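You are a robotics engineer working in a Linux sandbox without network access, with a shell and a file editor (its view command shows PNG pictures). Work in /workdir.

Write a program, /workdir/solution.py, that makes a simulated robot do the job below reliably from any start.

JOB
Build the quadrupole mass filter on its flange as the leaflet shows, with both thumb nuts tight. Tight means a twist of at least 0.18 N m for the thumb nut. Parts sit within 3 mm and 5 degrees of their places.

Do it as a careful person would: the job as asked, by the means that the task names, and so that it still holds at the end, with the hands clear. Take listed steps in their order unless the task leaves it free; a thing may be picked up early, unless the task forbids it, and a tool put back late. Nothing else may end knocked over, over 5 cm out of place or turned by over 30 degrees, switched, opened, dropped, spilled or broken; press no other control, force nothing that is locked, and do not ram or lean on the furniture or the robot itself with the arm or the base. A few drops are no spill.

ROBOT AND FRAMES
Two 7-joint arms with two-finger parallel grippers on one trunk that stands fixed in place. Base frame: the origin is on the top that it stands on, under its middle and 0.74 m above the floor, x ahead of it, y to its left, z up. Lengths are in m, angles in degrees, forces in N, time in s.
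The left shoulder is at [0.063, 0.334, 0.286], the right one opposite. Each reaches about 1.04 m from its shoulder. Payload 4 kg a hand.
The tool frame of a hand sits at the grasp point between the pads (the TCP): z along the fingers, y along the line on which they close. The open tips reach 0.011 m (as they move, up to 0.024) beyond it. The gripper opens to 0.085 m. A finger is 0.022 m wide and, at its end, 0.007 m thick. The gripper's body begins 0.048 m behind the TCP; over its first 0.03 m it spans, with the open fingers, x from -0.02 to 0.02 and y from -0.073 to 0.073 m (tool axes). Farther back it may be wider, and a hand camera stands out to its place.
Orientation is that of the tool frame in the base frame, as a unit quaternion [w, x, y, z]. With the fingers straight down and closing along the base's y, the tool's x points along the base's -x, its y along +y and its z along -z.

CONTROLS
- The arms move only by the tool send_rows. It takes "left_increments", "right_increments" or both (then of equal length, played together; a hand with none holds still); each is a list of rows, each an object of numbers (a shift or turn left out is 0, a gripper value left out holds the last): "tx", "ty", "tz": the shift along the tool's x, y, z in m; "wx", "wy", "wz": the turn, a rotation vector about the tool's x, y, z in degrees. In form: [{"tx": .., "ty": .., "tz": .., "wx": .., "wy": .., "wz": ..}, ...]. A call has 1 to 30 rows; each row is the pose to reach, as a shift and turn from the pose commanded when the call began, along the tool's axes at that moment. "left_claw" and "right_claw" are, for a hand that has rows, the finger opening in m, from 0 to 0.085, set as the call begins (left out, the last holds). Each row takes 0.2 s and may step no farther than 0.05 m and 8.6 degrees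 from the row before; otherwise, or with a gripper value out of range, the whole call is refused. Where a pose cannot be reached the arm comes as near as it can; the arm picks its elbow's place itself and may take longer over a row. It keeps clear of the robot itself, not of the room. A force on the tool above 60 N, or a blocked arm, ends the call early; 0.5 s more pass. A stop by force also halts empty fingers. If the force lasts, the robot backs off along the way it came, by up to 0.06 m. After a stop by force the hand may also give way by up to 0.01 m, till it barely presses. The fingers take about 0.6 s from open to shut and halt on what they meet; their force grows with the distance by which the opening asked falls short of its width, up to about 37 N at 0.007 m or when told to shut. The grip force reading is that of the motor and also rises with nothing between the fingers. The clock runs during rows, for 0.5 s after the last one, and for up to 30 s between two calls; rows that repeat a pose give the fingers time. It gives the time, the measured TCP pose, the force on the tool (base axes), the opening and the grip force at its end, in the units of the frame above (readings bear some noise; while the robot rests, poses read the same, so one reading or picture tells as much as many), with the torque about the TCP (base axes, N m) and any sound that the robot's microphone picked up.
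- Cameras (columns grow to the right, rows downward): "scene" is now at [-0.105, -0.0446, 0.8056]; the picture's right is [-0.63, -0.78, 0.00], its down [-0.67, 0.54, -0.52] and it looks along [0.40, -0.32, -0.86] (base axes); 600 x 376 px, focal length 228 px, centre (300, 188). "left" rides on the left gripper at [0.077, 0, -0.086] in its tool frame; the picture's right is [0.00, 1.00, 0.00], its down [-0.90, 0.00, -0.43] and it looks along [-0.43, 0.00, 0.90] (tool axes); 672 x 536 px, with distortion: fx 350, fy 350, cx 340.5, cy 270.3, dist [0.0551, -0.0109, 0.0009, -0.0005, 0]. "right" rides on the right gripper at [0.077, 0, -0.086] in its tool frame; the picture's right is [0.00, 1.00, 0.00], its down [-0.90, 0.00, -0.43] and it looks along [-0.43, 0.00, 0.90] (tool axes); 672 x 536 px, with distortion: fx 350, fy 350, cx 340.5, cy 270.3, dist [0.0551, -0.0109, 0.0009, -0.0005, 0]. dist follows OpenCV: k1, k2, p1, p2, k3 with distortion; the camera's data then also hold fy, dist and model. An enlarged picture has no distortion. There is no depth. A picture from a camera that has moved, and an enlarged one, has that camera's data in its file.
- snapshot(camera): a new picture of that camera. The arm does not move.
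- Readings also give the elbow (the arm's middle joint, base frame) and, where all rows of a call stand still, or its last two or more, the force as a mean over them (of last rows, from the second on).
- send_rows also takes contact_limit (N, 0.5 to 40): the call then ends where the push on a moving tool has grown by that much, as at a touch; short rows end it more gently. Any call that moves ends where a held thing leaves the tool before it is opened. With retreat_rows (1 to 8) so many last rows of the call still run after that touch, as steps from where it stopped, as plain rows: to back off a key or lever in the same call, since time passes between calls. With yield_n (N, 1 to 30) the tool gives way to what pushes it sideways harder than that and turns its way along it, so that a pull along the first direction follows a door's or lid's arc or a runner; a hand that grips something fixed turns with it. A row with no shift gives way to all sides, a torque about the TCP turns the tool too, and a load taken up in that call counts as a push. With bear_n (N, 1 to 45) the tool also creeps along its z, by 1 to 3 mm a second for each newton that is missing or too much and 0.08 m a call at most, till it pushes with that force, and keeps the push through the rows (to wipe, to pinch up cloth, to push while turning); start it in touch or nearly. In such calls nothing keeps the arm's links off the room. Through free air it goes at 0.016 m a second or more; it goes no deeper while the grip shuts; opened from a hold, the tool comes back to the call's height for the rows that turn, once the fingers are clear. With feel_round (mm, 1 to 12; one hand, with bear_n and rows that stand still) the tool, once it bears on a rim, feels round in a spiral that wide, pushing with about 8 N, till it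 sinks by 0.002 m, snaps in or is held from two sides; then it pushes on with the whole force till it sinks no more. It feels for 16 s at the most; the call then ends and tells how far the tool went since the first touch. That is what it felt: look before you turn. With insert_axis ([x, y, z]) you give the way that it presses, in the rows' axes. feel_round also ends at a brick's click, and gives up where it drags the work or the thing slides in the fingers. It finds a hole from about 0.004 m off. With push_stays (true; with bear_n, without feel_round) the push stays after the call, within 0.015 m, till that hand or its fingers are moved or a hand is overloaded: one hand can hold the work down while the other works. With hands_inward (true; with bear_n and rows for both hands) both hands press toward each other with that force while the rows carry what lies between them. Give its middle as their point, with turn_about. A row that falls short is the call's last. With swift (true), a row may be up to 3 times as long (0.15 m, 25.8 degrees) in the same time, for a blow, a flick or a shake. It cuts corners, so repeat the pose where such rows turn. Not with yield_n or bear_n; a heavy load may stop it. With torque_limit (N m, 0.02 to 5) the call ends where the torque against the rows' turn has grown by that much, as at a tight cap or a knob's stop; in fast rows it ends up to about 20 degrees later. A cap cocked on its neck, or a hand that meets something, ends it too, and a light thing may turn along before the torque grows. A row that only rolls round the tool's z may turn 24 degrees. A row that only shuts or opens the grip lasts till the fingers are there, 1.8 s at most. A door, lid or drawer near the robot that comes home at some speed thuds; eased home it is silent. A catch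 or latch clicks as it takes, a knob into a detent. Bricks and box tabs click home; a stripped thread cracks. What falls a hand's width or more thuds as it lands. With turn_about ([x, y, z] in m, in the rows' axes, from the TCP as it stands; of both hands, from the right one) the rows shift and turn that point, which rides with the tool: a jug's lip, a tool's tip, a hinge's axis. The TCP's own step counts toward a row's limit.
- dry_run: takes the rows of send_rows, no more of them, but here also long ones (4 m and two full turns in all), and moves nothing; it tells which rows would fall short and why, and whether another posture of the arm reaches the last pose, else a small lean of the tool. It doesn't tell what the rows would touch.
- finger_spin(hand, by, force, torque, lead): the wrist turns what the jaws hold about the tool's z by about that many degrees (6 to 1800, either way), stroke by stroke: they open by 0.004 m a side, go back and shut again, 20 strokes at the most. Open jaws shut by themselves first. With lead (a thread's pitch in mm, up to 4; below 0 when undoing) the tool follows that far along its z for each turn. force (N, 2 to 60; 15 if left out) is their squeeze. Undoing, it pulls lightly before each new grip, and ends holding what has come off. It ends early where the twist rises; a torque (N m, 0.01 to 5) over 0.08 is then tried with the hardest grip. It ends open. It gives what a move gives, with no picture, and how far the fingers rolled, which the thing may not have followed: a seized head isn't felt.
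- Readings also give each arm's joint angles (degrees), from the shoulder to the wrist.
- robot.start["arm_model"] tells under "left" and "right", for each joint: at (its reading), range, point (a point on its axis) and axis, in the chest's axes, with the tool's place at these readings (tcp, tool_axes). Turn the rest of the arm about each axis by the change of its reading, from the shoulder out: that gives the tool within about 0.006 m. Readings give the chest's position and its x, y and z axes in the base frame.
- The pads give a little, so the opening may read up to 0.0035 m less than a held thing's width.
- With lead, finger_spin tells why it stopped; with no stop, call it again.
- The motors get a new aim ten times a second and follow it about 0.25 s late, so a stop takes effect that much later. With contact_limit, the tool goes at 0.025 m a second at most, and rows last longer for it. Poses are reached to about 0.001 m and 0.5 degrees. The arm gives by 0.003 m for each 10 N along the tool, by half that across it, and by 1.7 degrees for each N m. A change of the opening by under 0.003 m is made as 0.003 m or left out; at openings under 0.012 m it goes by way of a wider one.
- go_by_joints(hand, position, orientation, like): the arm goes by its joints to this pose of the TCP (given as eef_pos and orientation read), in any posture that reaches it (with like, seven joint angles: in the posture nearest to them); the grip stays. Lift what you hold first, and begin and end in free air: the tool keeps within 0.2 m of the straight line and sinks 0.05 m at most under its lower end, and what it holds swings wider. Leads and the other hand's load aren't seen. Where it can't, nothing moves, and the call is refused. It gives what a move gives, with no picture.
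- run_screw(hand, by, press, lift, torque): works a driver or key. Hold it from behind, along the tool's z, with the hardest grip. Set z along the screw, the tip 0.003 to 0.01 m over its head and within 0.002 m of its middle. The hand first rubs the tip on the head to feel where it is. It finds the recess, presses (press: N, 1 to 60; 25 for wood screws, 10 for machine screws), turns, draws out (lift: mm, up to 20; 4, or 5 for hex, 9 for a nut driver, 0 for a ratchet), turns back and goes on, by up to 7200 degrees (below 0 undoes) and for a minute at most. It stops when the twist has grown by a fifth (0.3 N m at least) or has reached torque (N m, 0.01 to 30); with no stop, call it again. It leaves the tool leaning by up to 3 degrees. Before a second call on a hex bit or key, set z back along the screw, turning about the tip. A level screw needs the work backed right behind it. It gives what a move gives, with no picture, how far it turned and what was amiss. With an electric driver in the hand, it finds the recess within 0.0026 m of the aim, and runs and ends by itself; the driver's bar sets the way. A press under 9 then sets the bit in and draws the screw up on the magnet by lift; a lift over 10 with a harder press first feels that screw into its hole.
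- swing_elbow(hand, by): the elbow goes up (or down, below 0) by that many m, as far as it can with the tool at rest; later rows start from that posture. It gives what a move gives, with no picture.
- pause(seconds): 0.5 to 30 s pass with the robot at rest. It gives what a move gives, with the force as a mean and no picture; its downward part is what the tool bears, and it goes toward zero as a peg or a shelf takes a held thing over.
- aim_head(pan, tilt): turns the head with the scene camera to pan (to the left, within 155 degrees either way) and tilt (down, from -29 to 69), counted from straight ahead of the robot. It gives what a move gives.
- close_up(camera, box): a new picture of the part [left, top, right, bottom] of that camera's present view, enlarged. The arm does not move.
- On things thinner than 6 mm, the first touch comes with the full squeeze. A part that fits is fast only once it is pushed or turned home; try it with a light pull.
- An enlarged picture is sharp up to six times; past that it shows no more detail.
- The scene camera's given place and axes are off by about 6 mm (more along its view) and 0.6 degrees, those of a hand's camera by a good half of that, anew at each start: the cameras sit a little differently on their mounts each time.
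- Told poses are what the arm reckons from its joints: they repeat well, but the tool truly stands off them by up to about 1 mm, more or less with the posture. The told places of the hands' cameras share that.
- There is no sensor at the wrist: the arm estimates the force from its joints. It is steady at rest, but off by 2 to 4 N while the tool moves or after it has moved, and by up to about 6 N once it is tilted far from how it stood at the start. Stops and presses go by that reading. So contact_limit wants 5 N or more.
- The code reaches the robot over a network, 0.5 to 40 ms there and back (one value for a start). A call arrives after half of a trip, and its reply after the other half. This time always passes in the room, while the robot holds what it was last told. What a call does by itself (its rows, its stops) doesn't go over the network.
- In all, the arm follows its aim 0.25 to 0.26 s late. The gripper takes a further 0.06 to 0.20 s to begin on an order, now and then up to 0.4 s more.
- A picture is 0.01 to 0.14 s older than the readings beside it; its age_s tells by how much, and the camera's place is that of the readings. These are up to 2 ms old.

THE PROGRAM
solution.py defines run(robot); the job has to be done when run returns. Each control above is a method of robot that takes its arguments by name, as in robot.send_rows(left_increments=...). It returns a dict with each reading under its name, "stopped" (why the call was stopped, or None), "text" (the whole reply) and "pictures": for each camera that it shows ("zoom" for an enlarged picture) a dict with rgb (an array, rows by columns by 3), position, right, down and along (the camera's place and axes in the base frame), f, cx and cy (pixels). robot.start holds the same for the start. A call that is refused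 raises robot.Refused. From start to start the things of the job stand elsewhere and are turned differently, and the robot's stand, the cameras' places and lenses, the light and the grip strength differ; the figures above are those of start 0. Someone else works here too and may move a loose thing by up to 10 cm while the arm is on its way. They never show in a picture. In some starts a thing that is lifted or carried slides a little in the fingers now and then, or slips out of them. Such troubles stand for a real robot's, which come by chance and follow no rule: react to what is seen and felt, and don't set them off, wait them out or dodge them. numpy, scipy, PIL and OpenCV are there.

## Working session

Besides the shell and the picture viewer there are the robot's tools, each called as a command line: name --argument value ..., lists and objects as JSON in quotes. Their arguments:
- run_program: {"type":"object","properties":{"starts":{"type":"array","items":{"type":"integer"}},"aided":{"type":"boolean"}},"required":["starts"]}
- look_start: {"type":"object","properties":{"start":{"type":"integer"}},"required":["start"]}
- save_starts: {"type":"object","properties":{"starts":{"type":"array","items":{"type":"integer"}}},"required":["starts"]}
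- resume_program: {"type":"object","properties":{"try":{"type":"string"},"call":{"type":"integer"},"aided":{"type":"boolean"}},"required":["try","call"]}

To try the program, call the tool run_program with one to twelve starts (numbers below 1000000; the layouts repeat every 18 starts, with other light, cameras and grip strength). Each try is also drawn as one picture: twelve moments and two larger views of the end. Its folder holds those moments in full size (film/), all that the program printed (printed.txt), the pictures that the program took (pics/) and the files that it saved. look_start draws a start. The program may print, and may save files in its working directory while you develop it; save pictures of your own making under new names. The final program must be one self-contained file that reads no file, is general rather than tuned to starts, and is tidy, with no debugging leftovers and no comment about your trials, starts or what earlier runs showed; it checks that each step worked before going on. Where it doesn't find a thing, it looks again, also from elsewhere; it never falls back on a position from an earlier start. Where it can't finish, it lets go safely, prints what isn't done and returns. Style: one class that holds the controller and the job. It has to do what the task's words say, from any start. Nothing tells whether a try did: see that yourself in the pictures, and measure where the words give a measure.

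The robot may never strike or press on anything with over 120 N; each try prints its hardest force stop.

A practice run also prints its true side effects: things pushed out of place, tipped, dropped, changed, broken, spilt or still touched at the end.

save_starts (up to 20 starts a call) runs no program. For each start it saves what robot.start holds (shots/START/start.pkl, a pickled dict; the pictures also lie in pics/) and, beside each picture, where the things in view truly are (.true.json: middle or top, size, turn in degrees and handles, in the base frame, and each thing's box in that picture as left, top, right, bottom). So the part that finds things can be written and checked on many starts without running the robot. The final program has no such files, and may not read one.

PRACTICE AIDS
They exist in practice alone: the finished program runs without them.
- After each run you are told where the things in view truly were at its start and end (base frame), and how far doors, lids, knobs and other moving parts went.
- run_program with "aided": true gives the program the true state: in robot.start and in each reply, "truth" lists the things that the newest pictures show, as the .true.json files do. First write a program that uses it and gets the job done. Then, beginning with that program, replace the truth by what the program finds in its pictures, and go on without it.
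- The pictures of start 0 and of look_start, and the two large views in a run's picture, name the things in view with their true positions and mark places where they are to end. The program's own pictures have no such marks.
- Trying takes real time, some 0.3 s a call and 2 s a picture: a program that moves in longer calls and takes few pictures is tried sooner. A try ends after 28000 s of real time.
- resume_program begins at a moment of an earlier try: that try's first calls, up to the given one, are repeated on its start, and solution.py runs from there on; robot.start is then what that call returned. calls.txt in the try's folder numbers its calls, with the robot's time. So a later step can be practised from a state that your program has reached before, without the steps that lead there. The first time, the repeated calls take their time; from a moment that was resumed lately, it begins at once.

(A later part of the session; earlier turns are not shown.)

```bash
cd /workdir; cat dev/p2_motion.py dev/p3_look.py
```

```text
    # ---- Moving ----

    def tool(self, hand):
        w, x, y, z = self.now[hand + "_orientation"]
        return frame(self.now[hand + "_eef_pos"], Rotation.from_quat([x, y, z, w]).as_matrix())

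    def rows(self, hand, poses):
        moves = [inv(self.aim[hand]) @ pose for pose in poses]
        numbers = [np.r_[move[:3, 3], np.degrees(rotation_vector(move[:3, :3]))].tolist() for move in moves]
        return {hand + "_increments": [dict(zip(("tx", "ty", "tz", "wx", "wy", "wz"), row)) for row in numbers]}

    def play(self, hand, poses, opening=None, **options):
        """Runs through the poses and tells whether the hand got to the last."""
        if opening is not None:
            options[hand + "_claw"] = float(opening)
        for first in range(0, len(poses), 20):
            chunk = poses[first:first + 20]
            self.now = self.robot.send_rows(**self.rows(hand, chunk), **options)
            asked, reached = chunk[-1], self.tool(hand)
            error = inv(asked) @ reached
            off, askew = norm(error[:3, 3]), rotation_vector(error[:3, :3])
            missed = bool(self.now["stopped"]) or off > 4 * MM or norm(askew) > 0.05
            drift = frame(0.4 * error[:3, 3], rotation(0.4 * askew))
            self.aim[hand] = reached if missed or off > 1.5 * MM else asked @ drift
            self.check_hold(hand)
            if missed:
                return False
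        return True

    def part_with(self):
        """Notes that the held part leaves the fingers, and gives the place."""
        self.released.append(middle_of(self.held.kind, self.tool(self.held.hand) @ self.held.pose))
        self.held = None
        return self.released[-1]

    def check_hold(self, hand):
        if self.held and self.now[hand + "_gripper_width"] < PARTS[self.held.kind].width / 2:
            kind = self.held.kind
            self.astray[kind] = self.part_with()
            raise RuntimeError(f"the {kind} slipped out of the fingers")

    @staticmethod
    def roll(hand, pose):
        """About how far the last joint stands from its middle."""
        upright = rotation(swing(pose[:3, 2], -UP)) @ pose[:3, :3]
        return wrap(azimuth(SHOULDER[hand] - carry(pose, -HAND_LENGTH * UP)) - azimuth(-upright[:, 0]))

    def strain(self, hand, pose):
        """A cost that grows toward the arm's limits and is infinite beyond them."""
        wrist = carry(pose, -HAND_LENGTH * UP)
        span, out = norm(wrist - SHOULDER[hand]), unit(wrist - SHOULDER[hand])
        roll = abs(self.roll(hand, pose))
        if not 0.255 < span < 0.728 or roll > 140:
            return np.inf
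        along = (span ** 2 + FOREARM ** 2 - UPPER_ARM ** 2) / (2 * span)
        forearm = along * out - np.sqrt(FOREARM ** 2 - along ** 2) * unit(UP - out * out[2])
        bend = angle(forearm, pose[:3, 2])
        from_other = min(norm((carry(pose, -back * UP) - SHOULDER[OTHER[hand]])[:2]) for back in (0.05, 0.15, 0.3))
        if bend > 114 or from_other < 0.1:
            return np.inf
        excess = np.array([(span - 0.67) * 25, (0.3 - span) * 15, (bend - 100) / 15, (0.14 - from_other) * 50])
        return np.maximum(excess, 0).sum() + 0.4 * (roll / 140) ** 2

    def line(self, hand, start, goal, step):
        """Poses from one to another, rolled the way that keeps the last joint in its range."""
        tip = swing(start[:3, 2], goal[:3, 2])
        twist = azimuth(((rotation(tip) @ start[:3, :3]).T @ goal[:3, :3])[:, 0])
        twist += 360 * round((self.roll(hand, goal) - self.roll(hand, start) - twist) / 360)
        degrees = np.degrees(norm(tip)) + abs(twist)
        number = int(max(distance(start, goal) / step, degrees / min(8, 600 * step))) + 1
        return [frame(start[:3, 3] + f * (goal[:3, 3] - start[:3, 3]),
                      rotation(f * tip) @ start[:3, :3] @ turn("z", f * twist))
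                for f in np.arange(1, number + 1) / number]

    def path(self, hand, stops, step):
        legs = zip([self.aim[hand]] + stops, stops)
        return [pose for start, goal in legs if not np.allclose(start, goal)
                for pose in self.line(hand, start, goal, step) + [goal]] or stops[-1:]

    def move(self, hand, goal, step=0.02, **options):
        return self.play(hand, self.path(hand, [goal], step), **options)

    def in_reach(self, hand, stops):
        poses = self.path(hand, stops, 0.05)
        poses = poses[::-(len(poses) // 28 + 1)][::-1]
        return "every row is in reach" in self.robot.dry_run(**self.rows(hand, poses))

    def route(self, hand, goal, then=()):
        """The stops of a way to the goal that keeps clear of all known things, or None."""
        start, opening = self.aim[hand], self.now[hand + "_gripper_width"]
        own, others = hand_solids(opening, opening), self.obstacles()
        if self.held:
            own = np.vstack([own, placed(SOLIDS[self.held.kind], self.held.pose)])
        at_ends = gaps([start, goal], own, others)

        def clear(stops):
            poses = self.path(hand, stops, 0.01)
            from_ends = np.array([[distance(pose, start), distance(pose, goal)] for pose in poses])
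            wanted = np.minimum((at_ends + 0.25 * np.maximum(from_ends - 0.04, 0)[..., None]).min(1), 0.02)
            return np.all(gaps(poses, own, others) > wanted - 2 * MM)

        def via(pose, aside, level):
            away = unit((pose[:3, 3] - SHOULDER[OTHER[hand]]) * (1, 1, 0) + (0.1, 0, 0))
            return shifted(pose, aside * away + UP * max(0, level - pose[2, 3]))

        top = max(start[2, 3], goal[2, 3])
        for leave, arrive in ((0, 0), (0.1, 0), (0, 0.1)):
            for level in (0, top, top + 0.04, top + 0.09, top + 0.15):
                stops = [via(start, leave, 0), via(start, leave, level),
                         via(goal, arrive, level), via(goal, arrive, 0), goal]
                if clear(stops):
                    if self.in_reach(hand, stops + list(then)):
                        return stops
                    break
        return None

    def travel(self, hand, goal, then=(), opening=None):
        """Goes to the goal if there is a way, and if the poses that are to follow are in reach."""
        self.park(OTHER[hand])
        stops = self.route(hand, goal, then)
        if stops is None:
            return False
        self.parked.discard(hand)
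        if not self.play(hand, self.path(hand, stops, 0.045), opening):
            raise RuntimeError(f"the {hand} arm was held up on its way")
        return True

    def unwind(self, hand):
        """Rolls the free hand back from the end of its last joint's range."""
        model = self.robot.start["arm_model"][hand]
        way = np.sign(np.dot(model["axis"][6], np.array(model["tool_axes"])[:, 2]))
        joint = way * self.now[hand + "_joint angles"][6]
        back = np.arange(8, abs(joint) - 82, 8) * -np.sign(joint)
        self.play(hand, [self.aim[hand] @ frame(axes=turn("z", degrees)) for degrees in back])

    def park(self, hand):
        """Takes an arm up and out of the way, with its elbow up."""
        if hand in self.parked:
            return
        place = np.array([0.3, 0.2, 0.36] if hand == "left" else [0.42, -0.55, 0.36])
        goal = frame(place, down(azimuth(SHOULDER[hand] - place)))
        self.move(hand, shifted(self.aim[hand], UP * max(0, 0.26 - self.aim[hand][2, 3])), 0.045)
        self.unwind(hand)
        if min(self.now[hand + "_joint angles"][1::2]) < 0:
            self.now = self.robot.go_by_joints(hand=hand, position=place.tolist(), like=[0, 20, 0, 90, 0, 75, 0],
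                                               orientation=np.roll(Rotation.from_matrix(goal[:3, :3]).as_quat(), 1).tolist())
            self.aim[hand] = self.tool(hand)
        if not self.move(hand, goal, 0.045):
            raise RuntimeError(f"the {hand} arm did not get out of the way")
        self.parked.add(hand)

    # ---- Looking ----

    def seated_solids(self, flange):
        return np.vstack([NOTHING] + [placed(SOLIDS[s.kind], flange @ frame(s.seat)) for s in self.seated])

    def fixtures(self):
        """The solids of the flange with its parts, and of the boards."""
        return np.vstack([placed(SOLIDS["flange"], self.flange), self.seated_solids(self.flange)]
                         + [placed(SOLIDS[name], pose) for name, pose in self.boards.items()])

    def obstacles(self, without=None):
        loose = [placed(SOLIDS[one.kind], one.pose) for one in self.loose if one is not without]
        return np.vstack([TABLE, self.leaflet, self.fixtures()] + loose)

    def look(self, hand, points, margin, hidden=NOTHING):
        """An enlarged picture from a hand's camera that shows some points, with a margin round them."""
        tool, lens, opening = self.tool(hand), self.lenses[hand], self.now[hand + "_gripper_width"]
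        view = SimpleNamespace(pose=tool @ lens.pose @ self.mounts[hand], f=lens.f, centre=lens.centre)
        points, size = np.reshape(points, (-1, 3)), np.array(lens.rgb.shape[1::-1])
        at = self.project(view, points)
        reach = np.ptp(at, axis=0) / 2 + margin * lens.f / carry(inv(view.pose), points)[:, 2].mean()
        reach = size * np.clip(max(reach / size), 0.085, 0.5)
        middle = np.clip((at.min(0) + at.max(0)) / 2, reach, size - reach)
        box = np.r_[middle - reach, middle + reach].astype(int).tolist()
        shot = self.robot.close_up(camera=hand, box=box)["pictures"]["zoom"]
        fingers = placed(hand_solids(opening, opening)[:7], tool)
        return self.prepared(shot, self.mounts[hand], np.vstack([fingers, hidden]))

    def watch(self, point, away, views, hands=SHOULDER):
        """Brings a camera before a point and gives its hand, or None.

        Each view is a bearing from the arm's side, a tilt from the vertical and a roll, the best first.
        """
        options = []
        for hand, (rank, (bearing, tilt, roll)) in product(hands, enumerate(views)):
            toward = azimuth(SHOULDER[hand] - point)
            sight = turn("z", toward + bearing) @ turn("y", tilt) @ turn("z", -bearing)
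            axes = sight @ down(-roll, 10)
            goal = frame(point + away * sight[:, 2] - axes @ self.lenses[hand].pose[:3, 3], axes)
            options.append((self.strain(hand, goal) + 0.3 * rank + 0.8 * (hand in self.parked), hand, goal))
        for cost, hand, goal in sorted(options, key=lambda option: option[0]):
            if cost < np.inf and self.travel(hand, goal):
                return hand
        return None

    def overview(self):
        """Enlarged pictures of the table from the head."""
        view, pictures = self.prepared(self.robot.snapshot(camera="scene")["pictures"]["scene"]), []
        size = np.array(view.rgb.shape[1::-1])
        for x, y in product((0.08, 0.42, 0.76), (-0.34, 0.0)):
            at = self.project(view, np.array(list(product((x - 0.18, x + 0.18), (y - 0.18, y + 0.18), [0]))))
            low, high = np.clip([at.min(0), at.max(0)], 0, size).astype(int).tolist()
            if min(np.subtract(high, low)) > 20:
                pictures.append(self.prepared(self.robot.close_up(camera="scene", box=low + high)["pictures"]["zoom"]))
        return pictures

    def find_leaflet(self):
        """Finds the leaflet where it stands before the robot, for the hands to keep clear of it."""
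        self.robot.aim_head(pan=0, tilt=42)
        picture = self.prepared(self.robot.snapshot(camera="scene")["pictures"]["scene"])
        places, guesses = np.mgrid[0.3:1.0:0.008, -0.15:0.3:0.008, 0:1].reshape(3, -1, 1).transpose(1, 2, 0), []
        for yaw in range(-40, 41, 2):
            points, along = self.visible_edges(EDGES["leaflet"][::2], frame(axes=turn("z", yaw)), 10 * UP)
            ways = self.project(picture, places + points + along * MM) - self.project(picture, places + points)
            score = self.agreement(picture, places + points, self.double_angle(ways))
            guesses.append((score.max(), frame(places[score.argmax(), 0], turn("z", yaw))))
        fits = [self.fit(picture, EDGES["leaflet"], guess, (5, 5, 3), (0.4, 0.4, 1))
                for _, guess in sorted(guesses, key=lambda guess: -guess[0])[:6]]
        best = max(fits, key=lambda fit: fit.merit)
        if best.support > 0.4:
            self.leaflet = placed(SOLIDS["leaflet"], best.pose)

    def spot(self, pictures, name, middle, reach, most):
        """Fits of the flange's face or of a board, the best first."""
        level, pixel, yaws = (16, 1.5, range(0, 45, 5)) if name == "flange" else (8, 3, range(-180, 180, 3))
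        fits = []
        for guess in self.search(pictures, EDGES[name], np.eye(4), level * MM, middle, reach, pixel * MM, yaws, most):
            picture = min(pictures, key=lambda p: norm(self.project(p, guess[:3, 3]) - np.array(p.rgb.shape[1::-1]) / 2))
            fits.append(self.fit(picture, EDGES[name], guess, (2, 2, 2), (0.3, 0.3, 2)))
        return sorted(fits, key=lambda fit: -fit.merit)

    def fit_flange(self, picture, guess, with_parts=False, slack=1):
        """Fits what shows of the flange and its studs and, if asked, of the parts on it."""
        groups = [FLANGE] + [EDGES[s.kind] + np.r_[s.seat / MM, np.zeros(10)] for s in self.seated if with_parts]
        edges = self.uncovered(np.vstack(groups), guess, picture, self.seated_solids(guess))
        level = frame(guess[:3, 3] * (1, 1, 0), turn("z", azimuth(guess[:3, 0])))
        return self.fit(picture, edges, level, (1.5, 1.5, 0.4 * slack), (0.07 * slack, 0.07 * slack, 1.5))

    def find_flange(self, picture, slack=1):
        """Finds the flange and the way its studs lie, anywhere in a picture."""
        fits = []
        for face in self.spot([picture], "flange", self.flange[:3, 3], 0.2, 3)[:1]:
            for degrees in range(0, 360, 45):
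                fit = self.fit_flange(picture, face.pose @ frame(axes=turn("z", degrees)), True, slack)
                fit.merit -= 0.0002 * angle(fit.pose[:3, 0], self.flange[:3, 0])
                fits.append(fit)
        best = max(fits, key=lambda fit: fit.merit, default=None)
        if best and best.support > 0.45:
            self.flange = best.pose
            return True
        return False

    def measure_flange(self, hand):
        """Renews the flange's pose; False if it has to be looked at again."""
        hidden = placed(SOLIDS[self.held.kind], self.tool(hand) @ self.held.pose) if self.held else NOTHING
        points = carry(self.flange, FLANGE[:, :3] * MM)
        fit = self.fit_flange(self.look(hand, points, 8 * MM, hidden), self.flange)
        if fit.support > 0.5:
            self.flange = fit.pose
            return True
        self.find_flange(self.look(hand, points, 0.12, hidden))
        return False

    def calibrate(self, hand):
        """Learns how a hand's camera sits on its mount, from views of the flange."""
        sightings = []
        for bearing, roll in ((180, 0), (90, 100), (0, 0), (-90, -100), (135, -50), (-135, 50)):
            middle = carry(self.flange, 0.02 * UP)
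            if len(sightings) == 4 or not self.watch(middle, 0.29, [(bearing, t, roll) for t in (20, 12, 4, -4)], [hand]):
                continue
            if not sightings and not self.find_flange(self.look(hand, middle, 0.12), slack=10):
                return False
            picture = self.look(hand, carry(self.flange, FLANGE[:, :3] * MM), 12 * MM)
            fit = self.fit_flange(picture, self.flange, slack=10)
            fit = self.fit(picture, FLANGE, fit.pose, (1.5, 1.5, 4), (0.7, 0.7, 1.5))
            if fit.support > 0.55:
                sightings.append((picture.pose, inv(picture.pose) @ fit.pose))
        if len(sightings) < 3:
            return False
        mount, flange, misfit = self.solve_mount(sightings, self.flange)
        if misfit < 10:
            self.mounts[hand], self.flange = self.mounts[hand] @ mount, flange
        return misfit < 10

    def has_colour(self, picture, kind, pose):
        model = PARTS[kind]
        pose = flipped(kind, pose) if pose[2, 2] < 0 else pose
        if not model.round:
            points = np.array(list(product((-0.04, -0.022, 0.022, 0.04), (-0.013, 0.013), [model.height])))
        elif pose[2, 2] > 0.7:
            points = circle({"rod": 3, "nut": 9}.get(kind, 5.3), model.height / MM)[:, :3] * MM
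        else:
            points = np.outer(np.linspace(0.1, 0.9, 15), model.height * UP)
        at = self.project(picture, carry(pose, points))[None].astype(np.float32)
        red, green, blue = np.median(cv2.remap(picture.rgb, at, None, cv2.INTER_LINEAR)[0], axis=0) + 5.0
        colour = np.log(red / green), np.log(red / blue), max(red, green, blue) / picture.white
        return np.all((model.colour[:, 0] < colour) & (colour < model.colour[:, 1]))

    def drop(self, kind, pose):
        """How far a part that stands or lies is above the nearest of the tops under its middle."""
        model, middle, fixtures = PARTS[kind], middle_of(kind, pose), self.fixtures()
        under = gaps([frame(middle * (1, 1, 0))], solid(0, 200)[None], fixtures)[0] < 0
        tops = list(fixtures[under, 2] + fixtures[under, 14]) or [0.0]
        lowest = middle[2] - (model.height if abs(pose[2, 2]) > 0.7 else model.width) / 2
        return min((lowest - top for top in tops), key=abs)

    def grounded(self, picture, kind, pose, within):
        """A cylinder that stands or lies, slid along the line of sight onto the top that is under it."""
        drop, sight = self.drop(kind, pose), middle_of(kind, pose) - picture.pose[:3, 3]
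        if PARTS[kind].round and not 0.06 < abs(pose[2, 2]) < 0.99 and abs(drop) < within:
            return shifted(pose, -sight * drop / sight[2])
        return pose

    def rests(self, kind, place):
        """How a part may rest near a place: its pose over the origin, its clearest edges' level, and yaws to try."""
        model = PARTS[kind]
        floors, rests = [8 * MM if model.round else 14 * MM], []
        if kind in self.astray and norm((place - self.flange[:3, 3])[:2]) < 0.15:
            floors += [s.seat[2] + PARTS[s.kind].height for s in self.seated if not PARTS[s.kind].round][-1:]
        for floor in floors:
            rests.append((frame(floor * UP), floor + model.height, [0] if model.round else range(0, 180, 5)))
            if kind in self.astray and model.round:
                level = floor + model.width / 2
                rests.append((frame((model.height / 2, 0, level), turn("y", -90)), level, range(0, 180, 4)))
        return rests

    def fit_part(self, picture, kind, pose, shift, twist):
        """Fits what shows of a part; its distance from the camera is the least certain."""
        model, upright = PARTS[kind], abs(pose[2, 2]) > 0.7
        pivot = middle_of(kind, pose) + upright * np.sign(pose[2, 2]) * pose[:3, 2] * model.height / 2
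        sight = rotation(swing(UP, picture.pose[:3, 3] - pivot))
        shifts, twists = (shift, shift, 2.5 * shift), (twist, twist, 0.01 if model.round else 4)
        fits = []
        for way in [pose] + [flipped(kind, pose)] * (kind in self.astray and not model.either_way):
            edges = self.uncovered(EDGES[kind], way, picture, self.fixtures())
            if not upright:
                way = self.fit(picture, edges, way, (shift, shift, model.height / MM / 12), (5, 5, 0.01),
                               (way[:3, :3], way[:3, :3]), pivot).pose
            fits.append(self.fit(picture, edges, way, shifts, twists, (sight, way[:3, :3]), pivot))
        fit = max(fits, key=lambda fit: fit.evidence)
        fit.pose = self.grounded(picture, kind, fit.pose, 5 * MM)
        return fit

    def find_parts(self, picture, kinds, middle, reach):
        """The parts of these kinds that show in a picture; where two fits overlap, the better founded one."""
        found = []
        for kind in kinds:
            model = PARTS[kind]
            pixel, shift, twist, least = (0.7, 1.2, 1.5, 0.42) if model.round else (1.5, 2, 10, 0.55)
            for rest, level, yaws in self.rests(kind, middle):
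                shown = self.golden(picture) if kind == "rod" and rest[2, 2] < 0.7 else picture
                guesses = [self.grounded(picture, kind, guess, 10 * MM * (kind in self.astray)) for guess
                           in self.search([shown], EDGES[kind], rest, level, middle, reach, pixel * MM, yaws, 40)
                           if self.has_colour(picture, kind, guess) and abs(self.drop(kind, guess)) < 40 * MM]
                for guess in guesses[:self.left(kind) + 3]:
                    fit = self.fit_part(shown, kind, guess, shift, twist)
                    if fit.support > least and self.has_colour(picture, kind, fit.pose):
                        found.append(SimpleNamespace(kind=kind, **vars(fit)))
        kept, taken = [], np.vstack([TABLE, self.seated_solids(self.flange)])
        for one in sorted(found, key=lambda one: -one.evidence):
            free = gaps([one.pose], np.array(SOLIDS[one.kind]), taken).min() > -5 * MM
            if free and sum(other.kind == one.kind for other in kept) < self.left(one.kind) and not any(
                    self.overlays(picture, one, other) for other in kept):
                kept.append(one)
                taken = np.vstack([taken, placed(SOLIDS[one.kind], one.pose)])
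        return kept

    def overlays(self, picture, one, other):
        """Whether a part's highest face shows just where another part does."""
        eye, top = picture.pose[:3, 3], max((pose[:3, 3] for pose in (one.pose, flipped(one.kind, one.pose))),
                                            key=lambda point: point[2])
        return not self.in_sight(top[None] + 0.2 * unit(top - eye), eye, placed(SOLIDS[other.kind], other.pose))[0]

    def left(self, kind):
        """How many parts of a kind are still to be put in."""
        return sum(s.kind == kind for s in STEPS[len(self.seated):])

    def survey(self, place, kinds, attempt=0):
        """Looks at a place from above, and renews what is known of the boards and parts there."""
        roll = (0, 60, -60, 110, -110)[attempt % 5]
        hand = self.watch(place, 0.33, [(0, tilt, roll) for tilt in (5, -8, 18, 30, -20)])
        if hand is None:
            return []
        picture = self.look(hand, place, 0.135, self.leaflet)
        for name in {PARTS[kind].board for kind in kinds}:
            for fit in self.spot([picture], name, place, 0.25, 3)[:1]:
                if fit.support > 0.5:
                    self.boards[name] = fit.pose
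        found = self.find_parts(picture, [kind for kind in kinds if self.left(kind)], place, 0.18)
        self.loose = found + [one for one in self.loose
                              if one.kind not in kinds or norm((one.pose[:3, 3] - place)[:2]) > 0.15]
        return found

    def locate(self, kind, attempt):
        """Finds the loose parts of a kind: where one was lost, on their board, or anywhere on the table."""
        board = PARTS[kind].board
        kinds = [other for other in PARTS if PARTS[other].board == board]
        places = [self.astray[kind]] if kind in self.astray else []
        places += [self.boards[board][:3, 3]] if board in self.boards else self.leads[board]
        raster = np.array(list(product(np.arange(0.06, 0.9, 0.16), np.arange(-0.32, 0.05, 0.17), [0])))
        places += sorted(raster, key=lambda place: norm(place - (places or [self.flange[:3, 3]])[0]))
        for number, place in enumerate(places):
            if number == 1:
                self.astray.setdefault(kind, places[0])
            found = [one for one in self.survey(np.r_[place[:2], 0.03], kinds, attempt) if one.kind == kind]
            if found:
                if number and kind in self.astray:
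                    self.astray[kind] = found[0].pose[:3, 3]
                return found
        raise RuntimeError(f"no {kind} is to be seen")

    def check_grip(self, hand):
        """Sees how the held part lies between the fingers, and renews what is known of it."""
        kind, tool = self.held.kind, self.tool(hand)
        pose, pivot = tool @ self.held.pose, carry(tool, (fingertip(PARTS[kind].width) - 5 * MM) * UP)

        def fit(guess, slide, swivel):
            return self.fit(picture, EDGES[kind], guess, (slide, 0.3 + slide / 15, slide),
                            (min(swivel, 1.5), swivel, min(swivel, 1.5)), (tool[:3, :3], tool[:3, :3]), pivot)

        picture = self.look(hand, outline(kind, pose), 10 * MM)
        best, far = fit(pose, 0.6, 0.5), fit(pose, 3, 5)
        if far.merit > best.merit + 0.02:
            best = fit(far.pose, 1, 0.8)
        if best.support < 0.55:
            picture = self.look(hand, outline(kind, pose), 35 * MM)
            for degrees in range(-40, 41, 8):
                guess = self.nudged(pose, pivot, np.r_[0, 0, 0, np.radians(degrees) * tool[:3, 1]])
                best = max(best, fit(fit(guess, 6, 4).pose, 1, 0.8), key=lambda fit: fit.merit)
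        if best.support < 0.42:
            raise RuntimeError(f"the {kind} cannot be made out between the fingers")
        self.held.pose = inv(tool) @ best.pose

    def inspect(self, step):
        """The pose of a part on its stud or in its hole, at whatever height; None if it is not there."""
        twist = 0.3 if PARTS[step.kind].round else 1.0
        upper = EDGES[step.kind][EDGES[step.kind][:, 2] > PARTS[step.kind].height / MM - 20]
        views = [(bearing, 22, roll) for bearing, roll in ((90, 60), (-90, -60), (0, 0), (180, 0), (45, 0), (-135, 0))]
        for attempt in range(3):
            hand = self.watch(carry(self.flange, 0.09 * UP), 0.23, views[2 * attempt:])
            if not (hand and self.measure_flange(hand)):
                continue
            poses = [self.flange @ frame(np.r_[step.seat[:2], height])
                     for height in np.arange(step.seat[2], step.entry + 3 * MM, 3 * MM)]
            picture = self.look(hand, [outline(step.kind, pose) for pose in (poses[0], poses[-1])], 5 * MM)
            fits = []
            for pose in poses:
                edges = self.uncovered(upper, pose, picture, self.seated_solids(self.flange))
                fits.append(self.fit(picture, edges, pose, (0.8, 0.8, 1.2), (twist, twist, twist / 2)))
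                if fits[-1].support > 0.7:
                    break
            best = max(fits, key=lambda fit: fit.merit)
            if best.support > (0.38 if self.has_colour(picture, step.kind, best.pose) else 0.55):
                return best.pose
        return None
```

```bash
cd /workdir; cat dev/p4_hand.py dev/p5_job.py
```

```text
    # ---- Taking and putting ----

    @staticmethod
    def grips(kind):
        """Ways to hold a part: a cost, and the tool's pose in the part's frame."""
        model = PARTS[kind]
        axis = np.outer(np.arange(2 * MM, model.height - 1.5 * MM, 0.5 * MM), UP)
        offsets = (0, 2, -2, 4.5, -4.5, 7, -7) if model.round else (0, 12, -12, 33, -33)
        for lean, offset, (rank, depth) in product((0, 12, -12, 24, -24, 36, -36, 48, -48), offsets,
                                                   enumerate(model.depths)):
            axes, tip = down(0, lean), np.array([offset * MM, 0, model.height - depth])
            cost = 0.4 * rank + abs(lean) / (30 if lean > 0 else 16) + abs(offset) / (3 if model.round else 25)
            if model.round:
                x, _, z = ((axis - tip) @ axes).T
                bite = 0.5 * np.sum((np.abs(x) < 10 * MM) & (z < -MM))
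                cost += 6 / min(bite, 8) if bite > 3 else np.inf
            if cost < np.inf and (depth > 0 or abs(lean) > 30):
                yield cost, frame(tip - axes[:, 2] * fingertip(model.width), axes)

    @staticmethod
    def spins(kind):
        return [frame(axes=turn("z", degrees)) for degrees in range(0, 360, 15 if PARTS[kind].round else 180)]

    @staticmethod
    def above(tool, height):
        """The tool drawn back upward, in the plane between its fingers."""
        return shifted(tool, height * unit(UP - tool[:3, 1] * tool[2, 1]))

    def placings(self, hand, step, grip):
        """Ways to bring a part so held to its seat, the best first: a cost, its spin, and how high it is let go."""
        model, options, others = PARTS[step.kind], [], self.obstacles()
        own = hand_solids(model.width, model.width + 7 * MM)
        lowest = (THREAD_START - 3 * MM if step.kind == "nut" else step.seat[2] + MM)
        heights = lowest + np.array([0, 2, 4, 7, 10, 13, 16, 20, 24, 28, 34, 42, 52, 65, 80, 100, 130]) * MM
        heights = np.r_[heights[heights < step.entry], step.entry + 10 * MM]
        for spin in self.spins(step.kind):
            tools = [self.flange @ frame(np.r_[step.seat[:2], height]) @ spin @ grip for height in heights]
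            strain = max(self.strain(hand, tools[0]), self.strain(hand, tools[-1]))
            if strain < np.inf:
                gap = np.minimum.accumulate(gaps(tools, own, others).min(1)[::-1])[::-1]
                costs = np.where((gap > MM) & (heights <= step.latest), strain + (heights - lowest) / 0.04, np.inf)
                costs += 1.5 * np.exp(-gap / (2 * MM))
                options.append((costs.min(), spin, heights[costs.argmin()]))
        return sorted((option for option in options if option[0] < np.inf), key=lambda option: option[0])

    def grasps(self, parts, step):
        """Ways to take one of the parts so that it can go into its seat, the best first.

        Each way is worked out only when it is the cheapest that is left: first its hand, then its opening.
        """
        model, queue, onward, order = PARTS[step.kind], [], {}, count()

        def offer(cost, **details):
            if cost < np.inf:
                heappush(queue, (cost, next(order), SimpleNamespace(**details)))

        ends = [np.eye(4)] + [flipped(step.kind, np.eye(4))] * model.either_way
        for one, end, (cost, hold) in product(parts, ends, self.grips(step.kind)):
            lever = abs(carry(hold, fingertip(model.width) * UP)[2] - model.height / 2) * norm(one.pose[:2, 2])
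            if (one.pose @ end)[2, 2] > -0.3:
                offer(cost + 120 * lever - one.merit, part=one, end=end, hold=hold)
        while queue:
            cost, _, grasp = heappop(queue)
            if hasattr(grasp, "opening"):
                yield grasp
            elif hasattr(grasp, "hand"):
                key = grasp.hand, id(grasp.hold)
                if key not in onward:
                    onward[key] = (self.placings(grasp.hand, step, grasp.hold) or [[np.inf]])[0][0]
                tools = [self.above(grasp.part.pose @ grasp.grip, height * MM) for height in (0, 7, 16, 30, 50)]
                if onward[key] + self.strain(grasp.hand, tools[-1]) < np.inf:
                    for play, extra in ((12 * MM, 0), (6 * MM, 0.7)):
                        own = hand_solids(model.width, model.width + play)
                        gap = gaps(tools, own, self.obstacles(grasp.part)).min(0)
                        tight = 1.5 * np.exp(-gap / (2 * MM)).sum() if gap.min() > 0 else np.inf
                        offer(cost + onward[key] + extra + tight, opening=model.width + play, **vars(grasp))
            else:
                for spin, hand in product(self.spins(step.kind), SHOULDER):
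                    grip = grasp.end @ spin @ grasp.hold
                    tool = grasp.part.pose @ grip
                    if tool[2, 2] < -0.55:
                        extra = self.strain(hand, tool) + 0.5 * (hand in self.parked) + 2 * abs(tool[2, 1])
                        offer(cost + extra, hand=hand, grip=grip, **vars(grasp))

    def approach(self, parts, step):
        """Brings a hand over one of the parts, and gives the grasp once a close look agrees with it."""
        model = PARTS[step.kind]
        refused = []
        for _ in range(6):
            for grasp in self.grasps(parts, step):
                one, tool = grasp.part, grasp.part.pose @ grasp.grip
                if len(refused) < 40 and not any(alike(tool, other, 8 * MM) for other in refused):
                    if self.travel(grasp.hand, self.above(tool, 50 * MM), [tool], grasp.opening):
                        break
                    refused.append(tool)
            else:
                raise RuntimeError(f"there is no way to take the {step.kind}")
            picture = self.look(grasp.hand, outline(one.kind, one.pose), 10 * MM)
            fit = self.fit_part(picture, one.kind, one.pose, 1.5, 2 if model.round else 4)
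            if fit.support < 0.5:
                parts = [other for other in parts if other is not one]
                if not parts:
                    raise RuntimeError(f"the {step.kind} is not where it was seen")
                continue
            one.pose, parts = fit.pose, [one]
            if alike(one.pose @ grasp.grip, tool, 2.5 * MM):
                return grasp
        raise RuntimeError(f"the looks at the {step.kind} do not agree")

    def take(self, grasp):
        """Goes down to a part and shuts the fingers on it."""
        hand, one, tool = grasp.hand, grasp.part, grasp.part.pose @ grasp.grip
        self.move(hand, self.above(tool, 25 * MM))
        self.move(hand, tool, 0.005, contact_limit=8)
        if distance(self.tool(hand), tool) > 2.5 * MM:
            raise RuntimeError(f"the fingers met something on their way to the {one.kind}")
        self.move(hand, self.aim[hand], opening=0)
        self.loose = [other for other in self.loose if other is not one]
        if abs(self.now[hand + "_gripper_width"] - PARTS[one.kind].width) > 2.5 * MM:
            self.move(hand, self.aim[hand], opening=grasp.opening)
            raise RuntimeError(f"the fingers did not shut on the {one.kind}")
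        self.held = SimpleNamespace(kind=one.kind, hand=hand, pose=inv(grasp.hold))

    def let_go(self):
        hand, width = self.held.hand, PARTS[self.held.kind].width
        self.part_with()
        self.move(hand, self.aim[hand], opening=width + 7 * MM)

    def carry_to_flange(self, step):
        """Takes the held part to where the camera sees the flange past it, and measures the flange."""
        hand, model = self.held.hand, PARTS[step.kind]
        face = EDGES["flange"][:, :3] * MM
        own = np.vstack([hand_solids(model.width, model.width)[:7], placed(SOLIDS[step.kind], self.held.pose)])
        for attempt in range(3):
            options = []
            for cost, spin, _ in self.placings(hand, step, inv(self.held.pose))[:3]:
                hover = self.flange @ frame(np.r_[step.seat[:2], 0.18]) @ spin @ inv(self.held.pose)
                for x, y in product(np.arange(-0.12, 0.13, 0.04), repeat=2):
                    tool = shifted(hover, (x, y, 0.02 * attempt))
                    camera = SimpleNamespace(**{**vars(self.lenses[hand]), "pose": tool @ self.lenses[hand].pose})
                    points = carry(self.flange, face)
                    shown = np.all(np.abs(self.project(camera, points) / camera.centre - 1) < 0.9, axis=1)
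                    shown &= self.in_sight(points, camera.pose[:3, 3],
                                           np.vstack([placed(own, tool), self.seated_solids(self.flange)]))
                    options.append((cost + self.strain(hand, tool) - 6 * shown.mean() + 4 * np.hypot(x, y), tool))
            options = [tool for cost, tool in sorted(options, key=lambda option: option[0])[:8] if cost < np.inf]
            if any(self.travel(hand, tool) for tool in options) and self.measure_flange(hand):
                return
        raise RuntimeError(f"the {step.kind} cannot be brought to the flange")

    def seat_pose(self, step, spin, height, aside=(0, 0)):
        """The tool's pose with the held part over its seat."""
        return self.flange @ frame(np.r_[step.seat[:2] + aside, height]) @ spin @ inv(self.held.pose)

    def held_height(self):
        """How high over the table the held part's underside is; of a plate, at the higher of its holes."""
        pose = inv(self.flange) @ self.tool(self.held.hand) @ self.held.pose
        return pose[2, 3] + abs(pose[2, 0]) * (0 if PARTS[self.held.kind].round else 34 * MM)

    def ease_past(self, step, spin, edge, attempt):
        """Lowers the held part past an edge at some height, and tells whether it got past.

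        Later attempts aim a little aside. Where the part is caught, it goes on in a small helix.
        """
        def ring(radius, phase):
            return radius * np.array([np.cos(phase), np.sin(phase)])

        hand, aside = self.held.hand, ring(min(attempt, 1.5) * 0.5 * MM, 2.4 * attempt)
        spin = spin @ frame(axes=turn("z", (0, 0, 0.6, -0.6)[attempt % 4]))
        self.move(hand, self.seat_pose(step, spin, edge + 3 * MM, aside), 3 * MM, contact_limit=10)
        below = self.seat_pose(step, spin, edge - 6 * MM, aside)
        if not self.move(hand, below, 1.5 * MM, contact_limit=6):
            heights = self.held_height() - 0.2 * MM * np.arange(14)
            self.play(hand, [self.seat_pose(step, spin, height, aside + ring(1.1 * MM, 1.1 * i))
                             for i, height in enumerate(heights)] + [self.seat_pose(step, spin, heights[-1], aside)])
            self.move(hand, below, 1.5 * MM, contact_limit=6)
        self.check_grip(hand)
        return self.held_height() < edge - 3.5 * MM

    def enter(self, step):
        """Starts the held part onto the studs or into its hole; gives its spin and how high it is to be let go."""
        hand = self.held.hand
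        for attempt in range(4):
            for _ in range(3):
                for _, spin, release in self.placings(hand, step, inv(self.held.pose))[:8]:
                    hover = self.seat_pose(step, spin, step.entry + 10 * MM)
                    if self.travel(hand, hover, [self.seat_pose(step, spin, release)]):
                        break
                else:
                    raise RuntimeError(f"the {step.kind} cannot go into its seat as it is held")
                self.check_grip(hand)
                if distance(self.seat_pose(step, spin, step.entry + 10 * MM), hover) < 2 * MM:
                    break
            if self.ease_past(step, spin, step.entry, attempt):
                return spin, release
            self.move(hand, shifted(self.aim[hand], 18 * MM * UP), 0.005)
            self.carry_to_flange(step)
        raise RuntimeError(f"the {step.kind} does not go in")

    def lower(self, step, spin, release):
        """Slides the held part down its guide, lets it go and draws the hand clear."""
        hand = self.held.hand
        if step.entry > STUD_STEP > step.latest and self.held_height() > STUD_STEP - 3 * MM:
            any(self.ease_past(step, spin, STUD_STEP, attempt) for attempt in range(8))
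        if release < self.held_height() - MM:
            self.move(hand, self.seat_pose(step, spin, release), 0.004, contact_limit=8)
        self.let_go()
        self.rise(hand)

    def rise(self, hand):
        """Draws an empty hand straight up: over the studs if it is near them, else a little."""
        place = self.aim[hand][:3, 3]
        near = norm((place - self.flange[:3, 3])[:2]) < 0.12
        self.move(hand, shifted(self.aim[hand], UP * max(0.03, near * (0.2 - place[2]))))

    def set_down(self):
        """Stands the held part on a free spot of the table."""
        hand, kind, grip = self.held.hand, self.held.kind, inv(self.held.pose)
        own = np.vstack([hand_solids(PARTS[kind].width, PARTS[kind].width + 0.02), placed(SOLIDS[kind], self.held.pose)])
        home = self.boards.get(PARTS[kind].board, self.flange)[:3, 3]
        between, others, options = (home + self.flange[:3, 3]) / 2, self.obstacles()[1:], []
        for x, y, yaw in product(np.arange(-0.06, 0.07, 0.03), np.arange(-0.12, 0.01, 0.03), range(0, 360, 45)):
            tool = frame(between * (1, 1, 0) + (x, y, 0), turn("z", yaw)) @ grip
            room = gaps([tool], own, others).min()
            options.append((self.strain(hand, tool) + 5 * np.exp(-room / 0.008) + 5 * np.hypot(x, y), tool))
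        for cost, tool in sorted(options, key=lambda option: option[0])[:12]:
            if cost < 6 and self.travel(hand, shifted(tool, 0.04 * UP), [tool]):
                break
        self.move(hand, shifted(self.aim[hand], -UP * (self.aim[hand] @ self.held.pose)[2, 3]), 0.004, contact_limit=6)
        self.astray[kind] = (self.aim[hand] @ self.held.pose)[:3, 3]
        self.let_go()

    # ---- The job ----

    def prepare(self):
        """Finds the flange and the boards, and calibrates the hands' cameras."""
        for hand in SHOULDER:
            self.park(hand)
        self.find_leaflet()
        for pan, tilt in ((-25, 60), (-40, 55), (0, 55), (-10, 68)):
            self.robot.aim_head(pan=pan, tilt=tilt)
            pictures, middle = self.overview(), np.array([0.42, -0.15, 0])
            for board in self.leads:
                self.leads[board] = [fit.pose[:3, 3] for fit in self.spot(pictures, board, middle, 0.6, 4)[:2]]
            for fit in self.spot(pictures, "flange", middle, 0.55, 4)[:2]:
                self.flange = fit.pose
                if fit.support > 0.4 and all(self.calibrate(hand) or self.calibrate(hand) for hand in ("right", "left")):
                    return
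            for hand in SHOULDER:
                self.park(hand)
        raise RuntimeError("the flange is not to be seen")

    def recover(self):
        """After a setback: puts down what is held, and draws the working hand clear."""
        if self.held:
            hand = self.held.hand
            try:
                self.rise(hand)
                self.set_down()
            except (RuntimeError, self.robot.Refused) as setback:
                print(f"Setback: {setback}.")
        for hand in SHOULDER:
            if hand not in self.parked and not self.held:
                self.rise(hand)

    def install(self, step):
        """Puts a part into its seat; each round begins with a look at how far that has come."""
        self.released = []
        for attempt in range(16):
            try:
                near = any(norm((place - self.flange[:3, 3])[:2]) < 0.09 for place in self.released)
                pose = self.inspect(step) if near else None
                height = None if pose is None else (inv(self.flange) @ pose)[2, 3]
                if pose is None:
                    grasp = self.approach(self.locate(step.kind, attempt), step)
                    self.take(grasp)
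                    if not self.move(grasp.hand, shifted(self.aim[grasp.hand], 36 * MM * UP), 0.008, contact_limit=15):
                        raise RuntimeError(f"the {step.kind} does not come free")
                    self.carry_to_flange(step)
                    self.lower(step, *self.enter(step))
                elif abs(height - step.seat[2]) < 2 * MM:
                    self.seated.append(step)
                    return
                elif step.kind == "nut" and height < THREAD_START + 2 * MM:
                    self.run_down(step, height)
                else:
                    self.free(step, pose)
            except (RuntimeError, self.robot.Refused) as setback:
                print(f"Setback: {setback}.")
                self.recover()
        raise RuntimeError(f"the {step.kind} is not in its seat")

    def free(self, step, pose):
        """Takes hold of a part that hangs above its seat, and works it down."""
        grasp = self.approach([SimpleNamespace(kind=step.kind, pose=pose, merit=0)], step)
        self.take(grasp)
        held = inv(self.flange) @ self.aim[grasp.hand] @ self.held.pose
        spin = frame(axes=turn("z", azimuth(held[:3, 0])))
        options = self.placings(grasp.hand, step, grasp.hold)
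        release = min(options, key=lambda option: norm(option[1] - spin))[2]
        any(self.ease_past(step, spin, max(held[2, 3], release + 6 * MM), attempt) for attempt in range(4))
        self.lower(step, spin, release)

    def straddle(self, step, height):
        """Sets open fingers round a nut on its stud, with room to turn; gives the hand."""
        model = PARTS["nut"]
        place = carry(self.flange, np.r_[step.seat[:2], height + model.height - 10 * MM + fingertip(model.width)])
        tools = {hand: frame(place, down(azimuth(SHOULDER[hand] - place) + 60)) for hand in SHOULDER}
        for hand in sorted(tools, key=lambda hand: self.strain(hand, tools[hand]) + (hand in self.parked)):
            if self.travel(hand, shifted(tools[hand], 25 * MM * UP), [tools[hand]], model.width + 10 * MM):
                if self.move(hand, tools[hand], 0.004, contact_limit=8):
                    return hand
                break
        raise RuntimeError("the fingers do not get round the nut")

    def run_down(self, step, height):
        """Spins a nut down its thread until it meets the lens."""
        hand = self.straddle(step, height)
        lowest = self.aim[hand][2, 3] - (height - step.seat[2]) - MM
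        for _ in range(6):
            self.now = self.robot.finger_spin(hand=hand, by=720, force=15, torque=0.25, lead=1.0)
            self.aim[hand] = self.tool(hand)
            if self.now["stopped"] or self.aim[hand][2, 3] < lowest:
                break
        self.rise(hand)
        self.unwind(hand)

    def wring(self, step):
        """Turns a seated nut on with the hardest grip, and tells whether it is tight.

        It is, once it bears twice the twist that is asked for, or stands still while its corners prise the fingers open.
        """
        hand = self.straddle(step, step.seat[2])
        self.move(hand, self.aim[hand], opening=0)
        slack = self.robot.pause(seconds=0.5)[hand + "_wrist_torque"][2]
        twists, widths, tight = [0.0], [self.now[hand + "_gripper_width"]], False
        while not tight and len(twists) < 22 and self.move(hand, self.aim[hand] @ frame(axes=turn("z", 5))):
            twists.append(self.now[hand + "_wrist_torque"][2] - slack)
            widths.append(self.now[hand + "_gripper_width"])
            prised = widths[-1] > min(widths) + 0.6 * MM and np.ptp(twists) > TIGHT
            tight = prised or min(twists[-2:]) > 2.3 * TIGHT
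        self.move(hand, self.aim[hand], opening=PARTS["nut"].width + 10 * MM)
        self.rise(hand)
        self.unwind(hand)
        return tight

    def tighten(self, step):
        for attempt in range(5):
            try:
                self.inspect(step)
                if attempt:
                    self.run_down(step, step.seat[2] + MM)
                if self.wring(step):
                    return
            except (RuntimeError, self.robot.Refused) as setback:
                print(f"Setback: {setback}.")
                self.recover()
        raise RuntimeError("a thumb nut is not tight")

    def build(self):
        try:
            self.prepare()
            for step in STEPS:
                self.install(step)
            for step in STEPS[-2:]:
                self.tighten(step)
            print("The mass filter is built, and both thumb nuts are tight.")
        except (RuntimeError, self.robot.Refused) as failure:
            missing = [step.kind for step in STEPS[len(self.seated):]] + ["tightening the nuts"]
            print(f"Not finished: {failure}. Still to do: {', '.join(missing)}.")
            self.recover()
        for hand in SHOULDER:
            with suppress(RuntimeError, self.robot.Refused):
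                self.park(hand)


def run(robot):
    Builder(robot).build()
```

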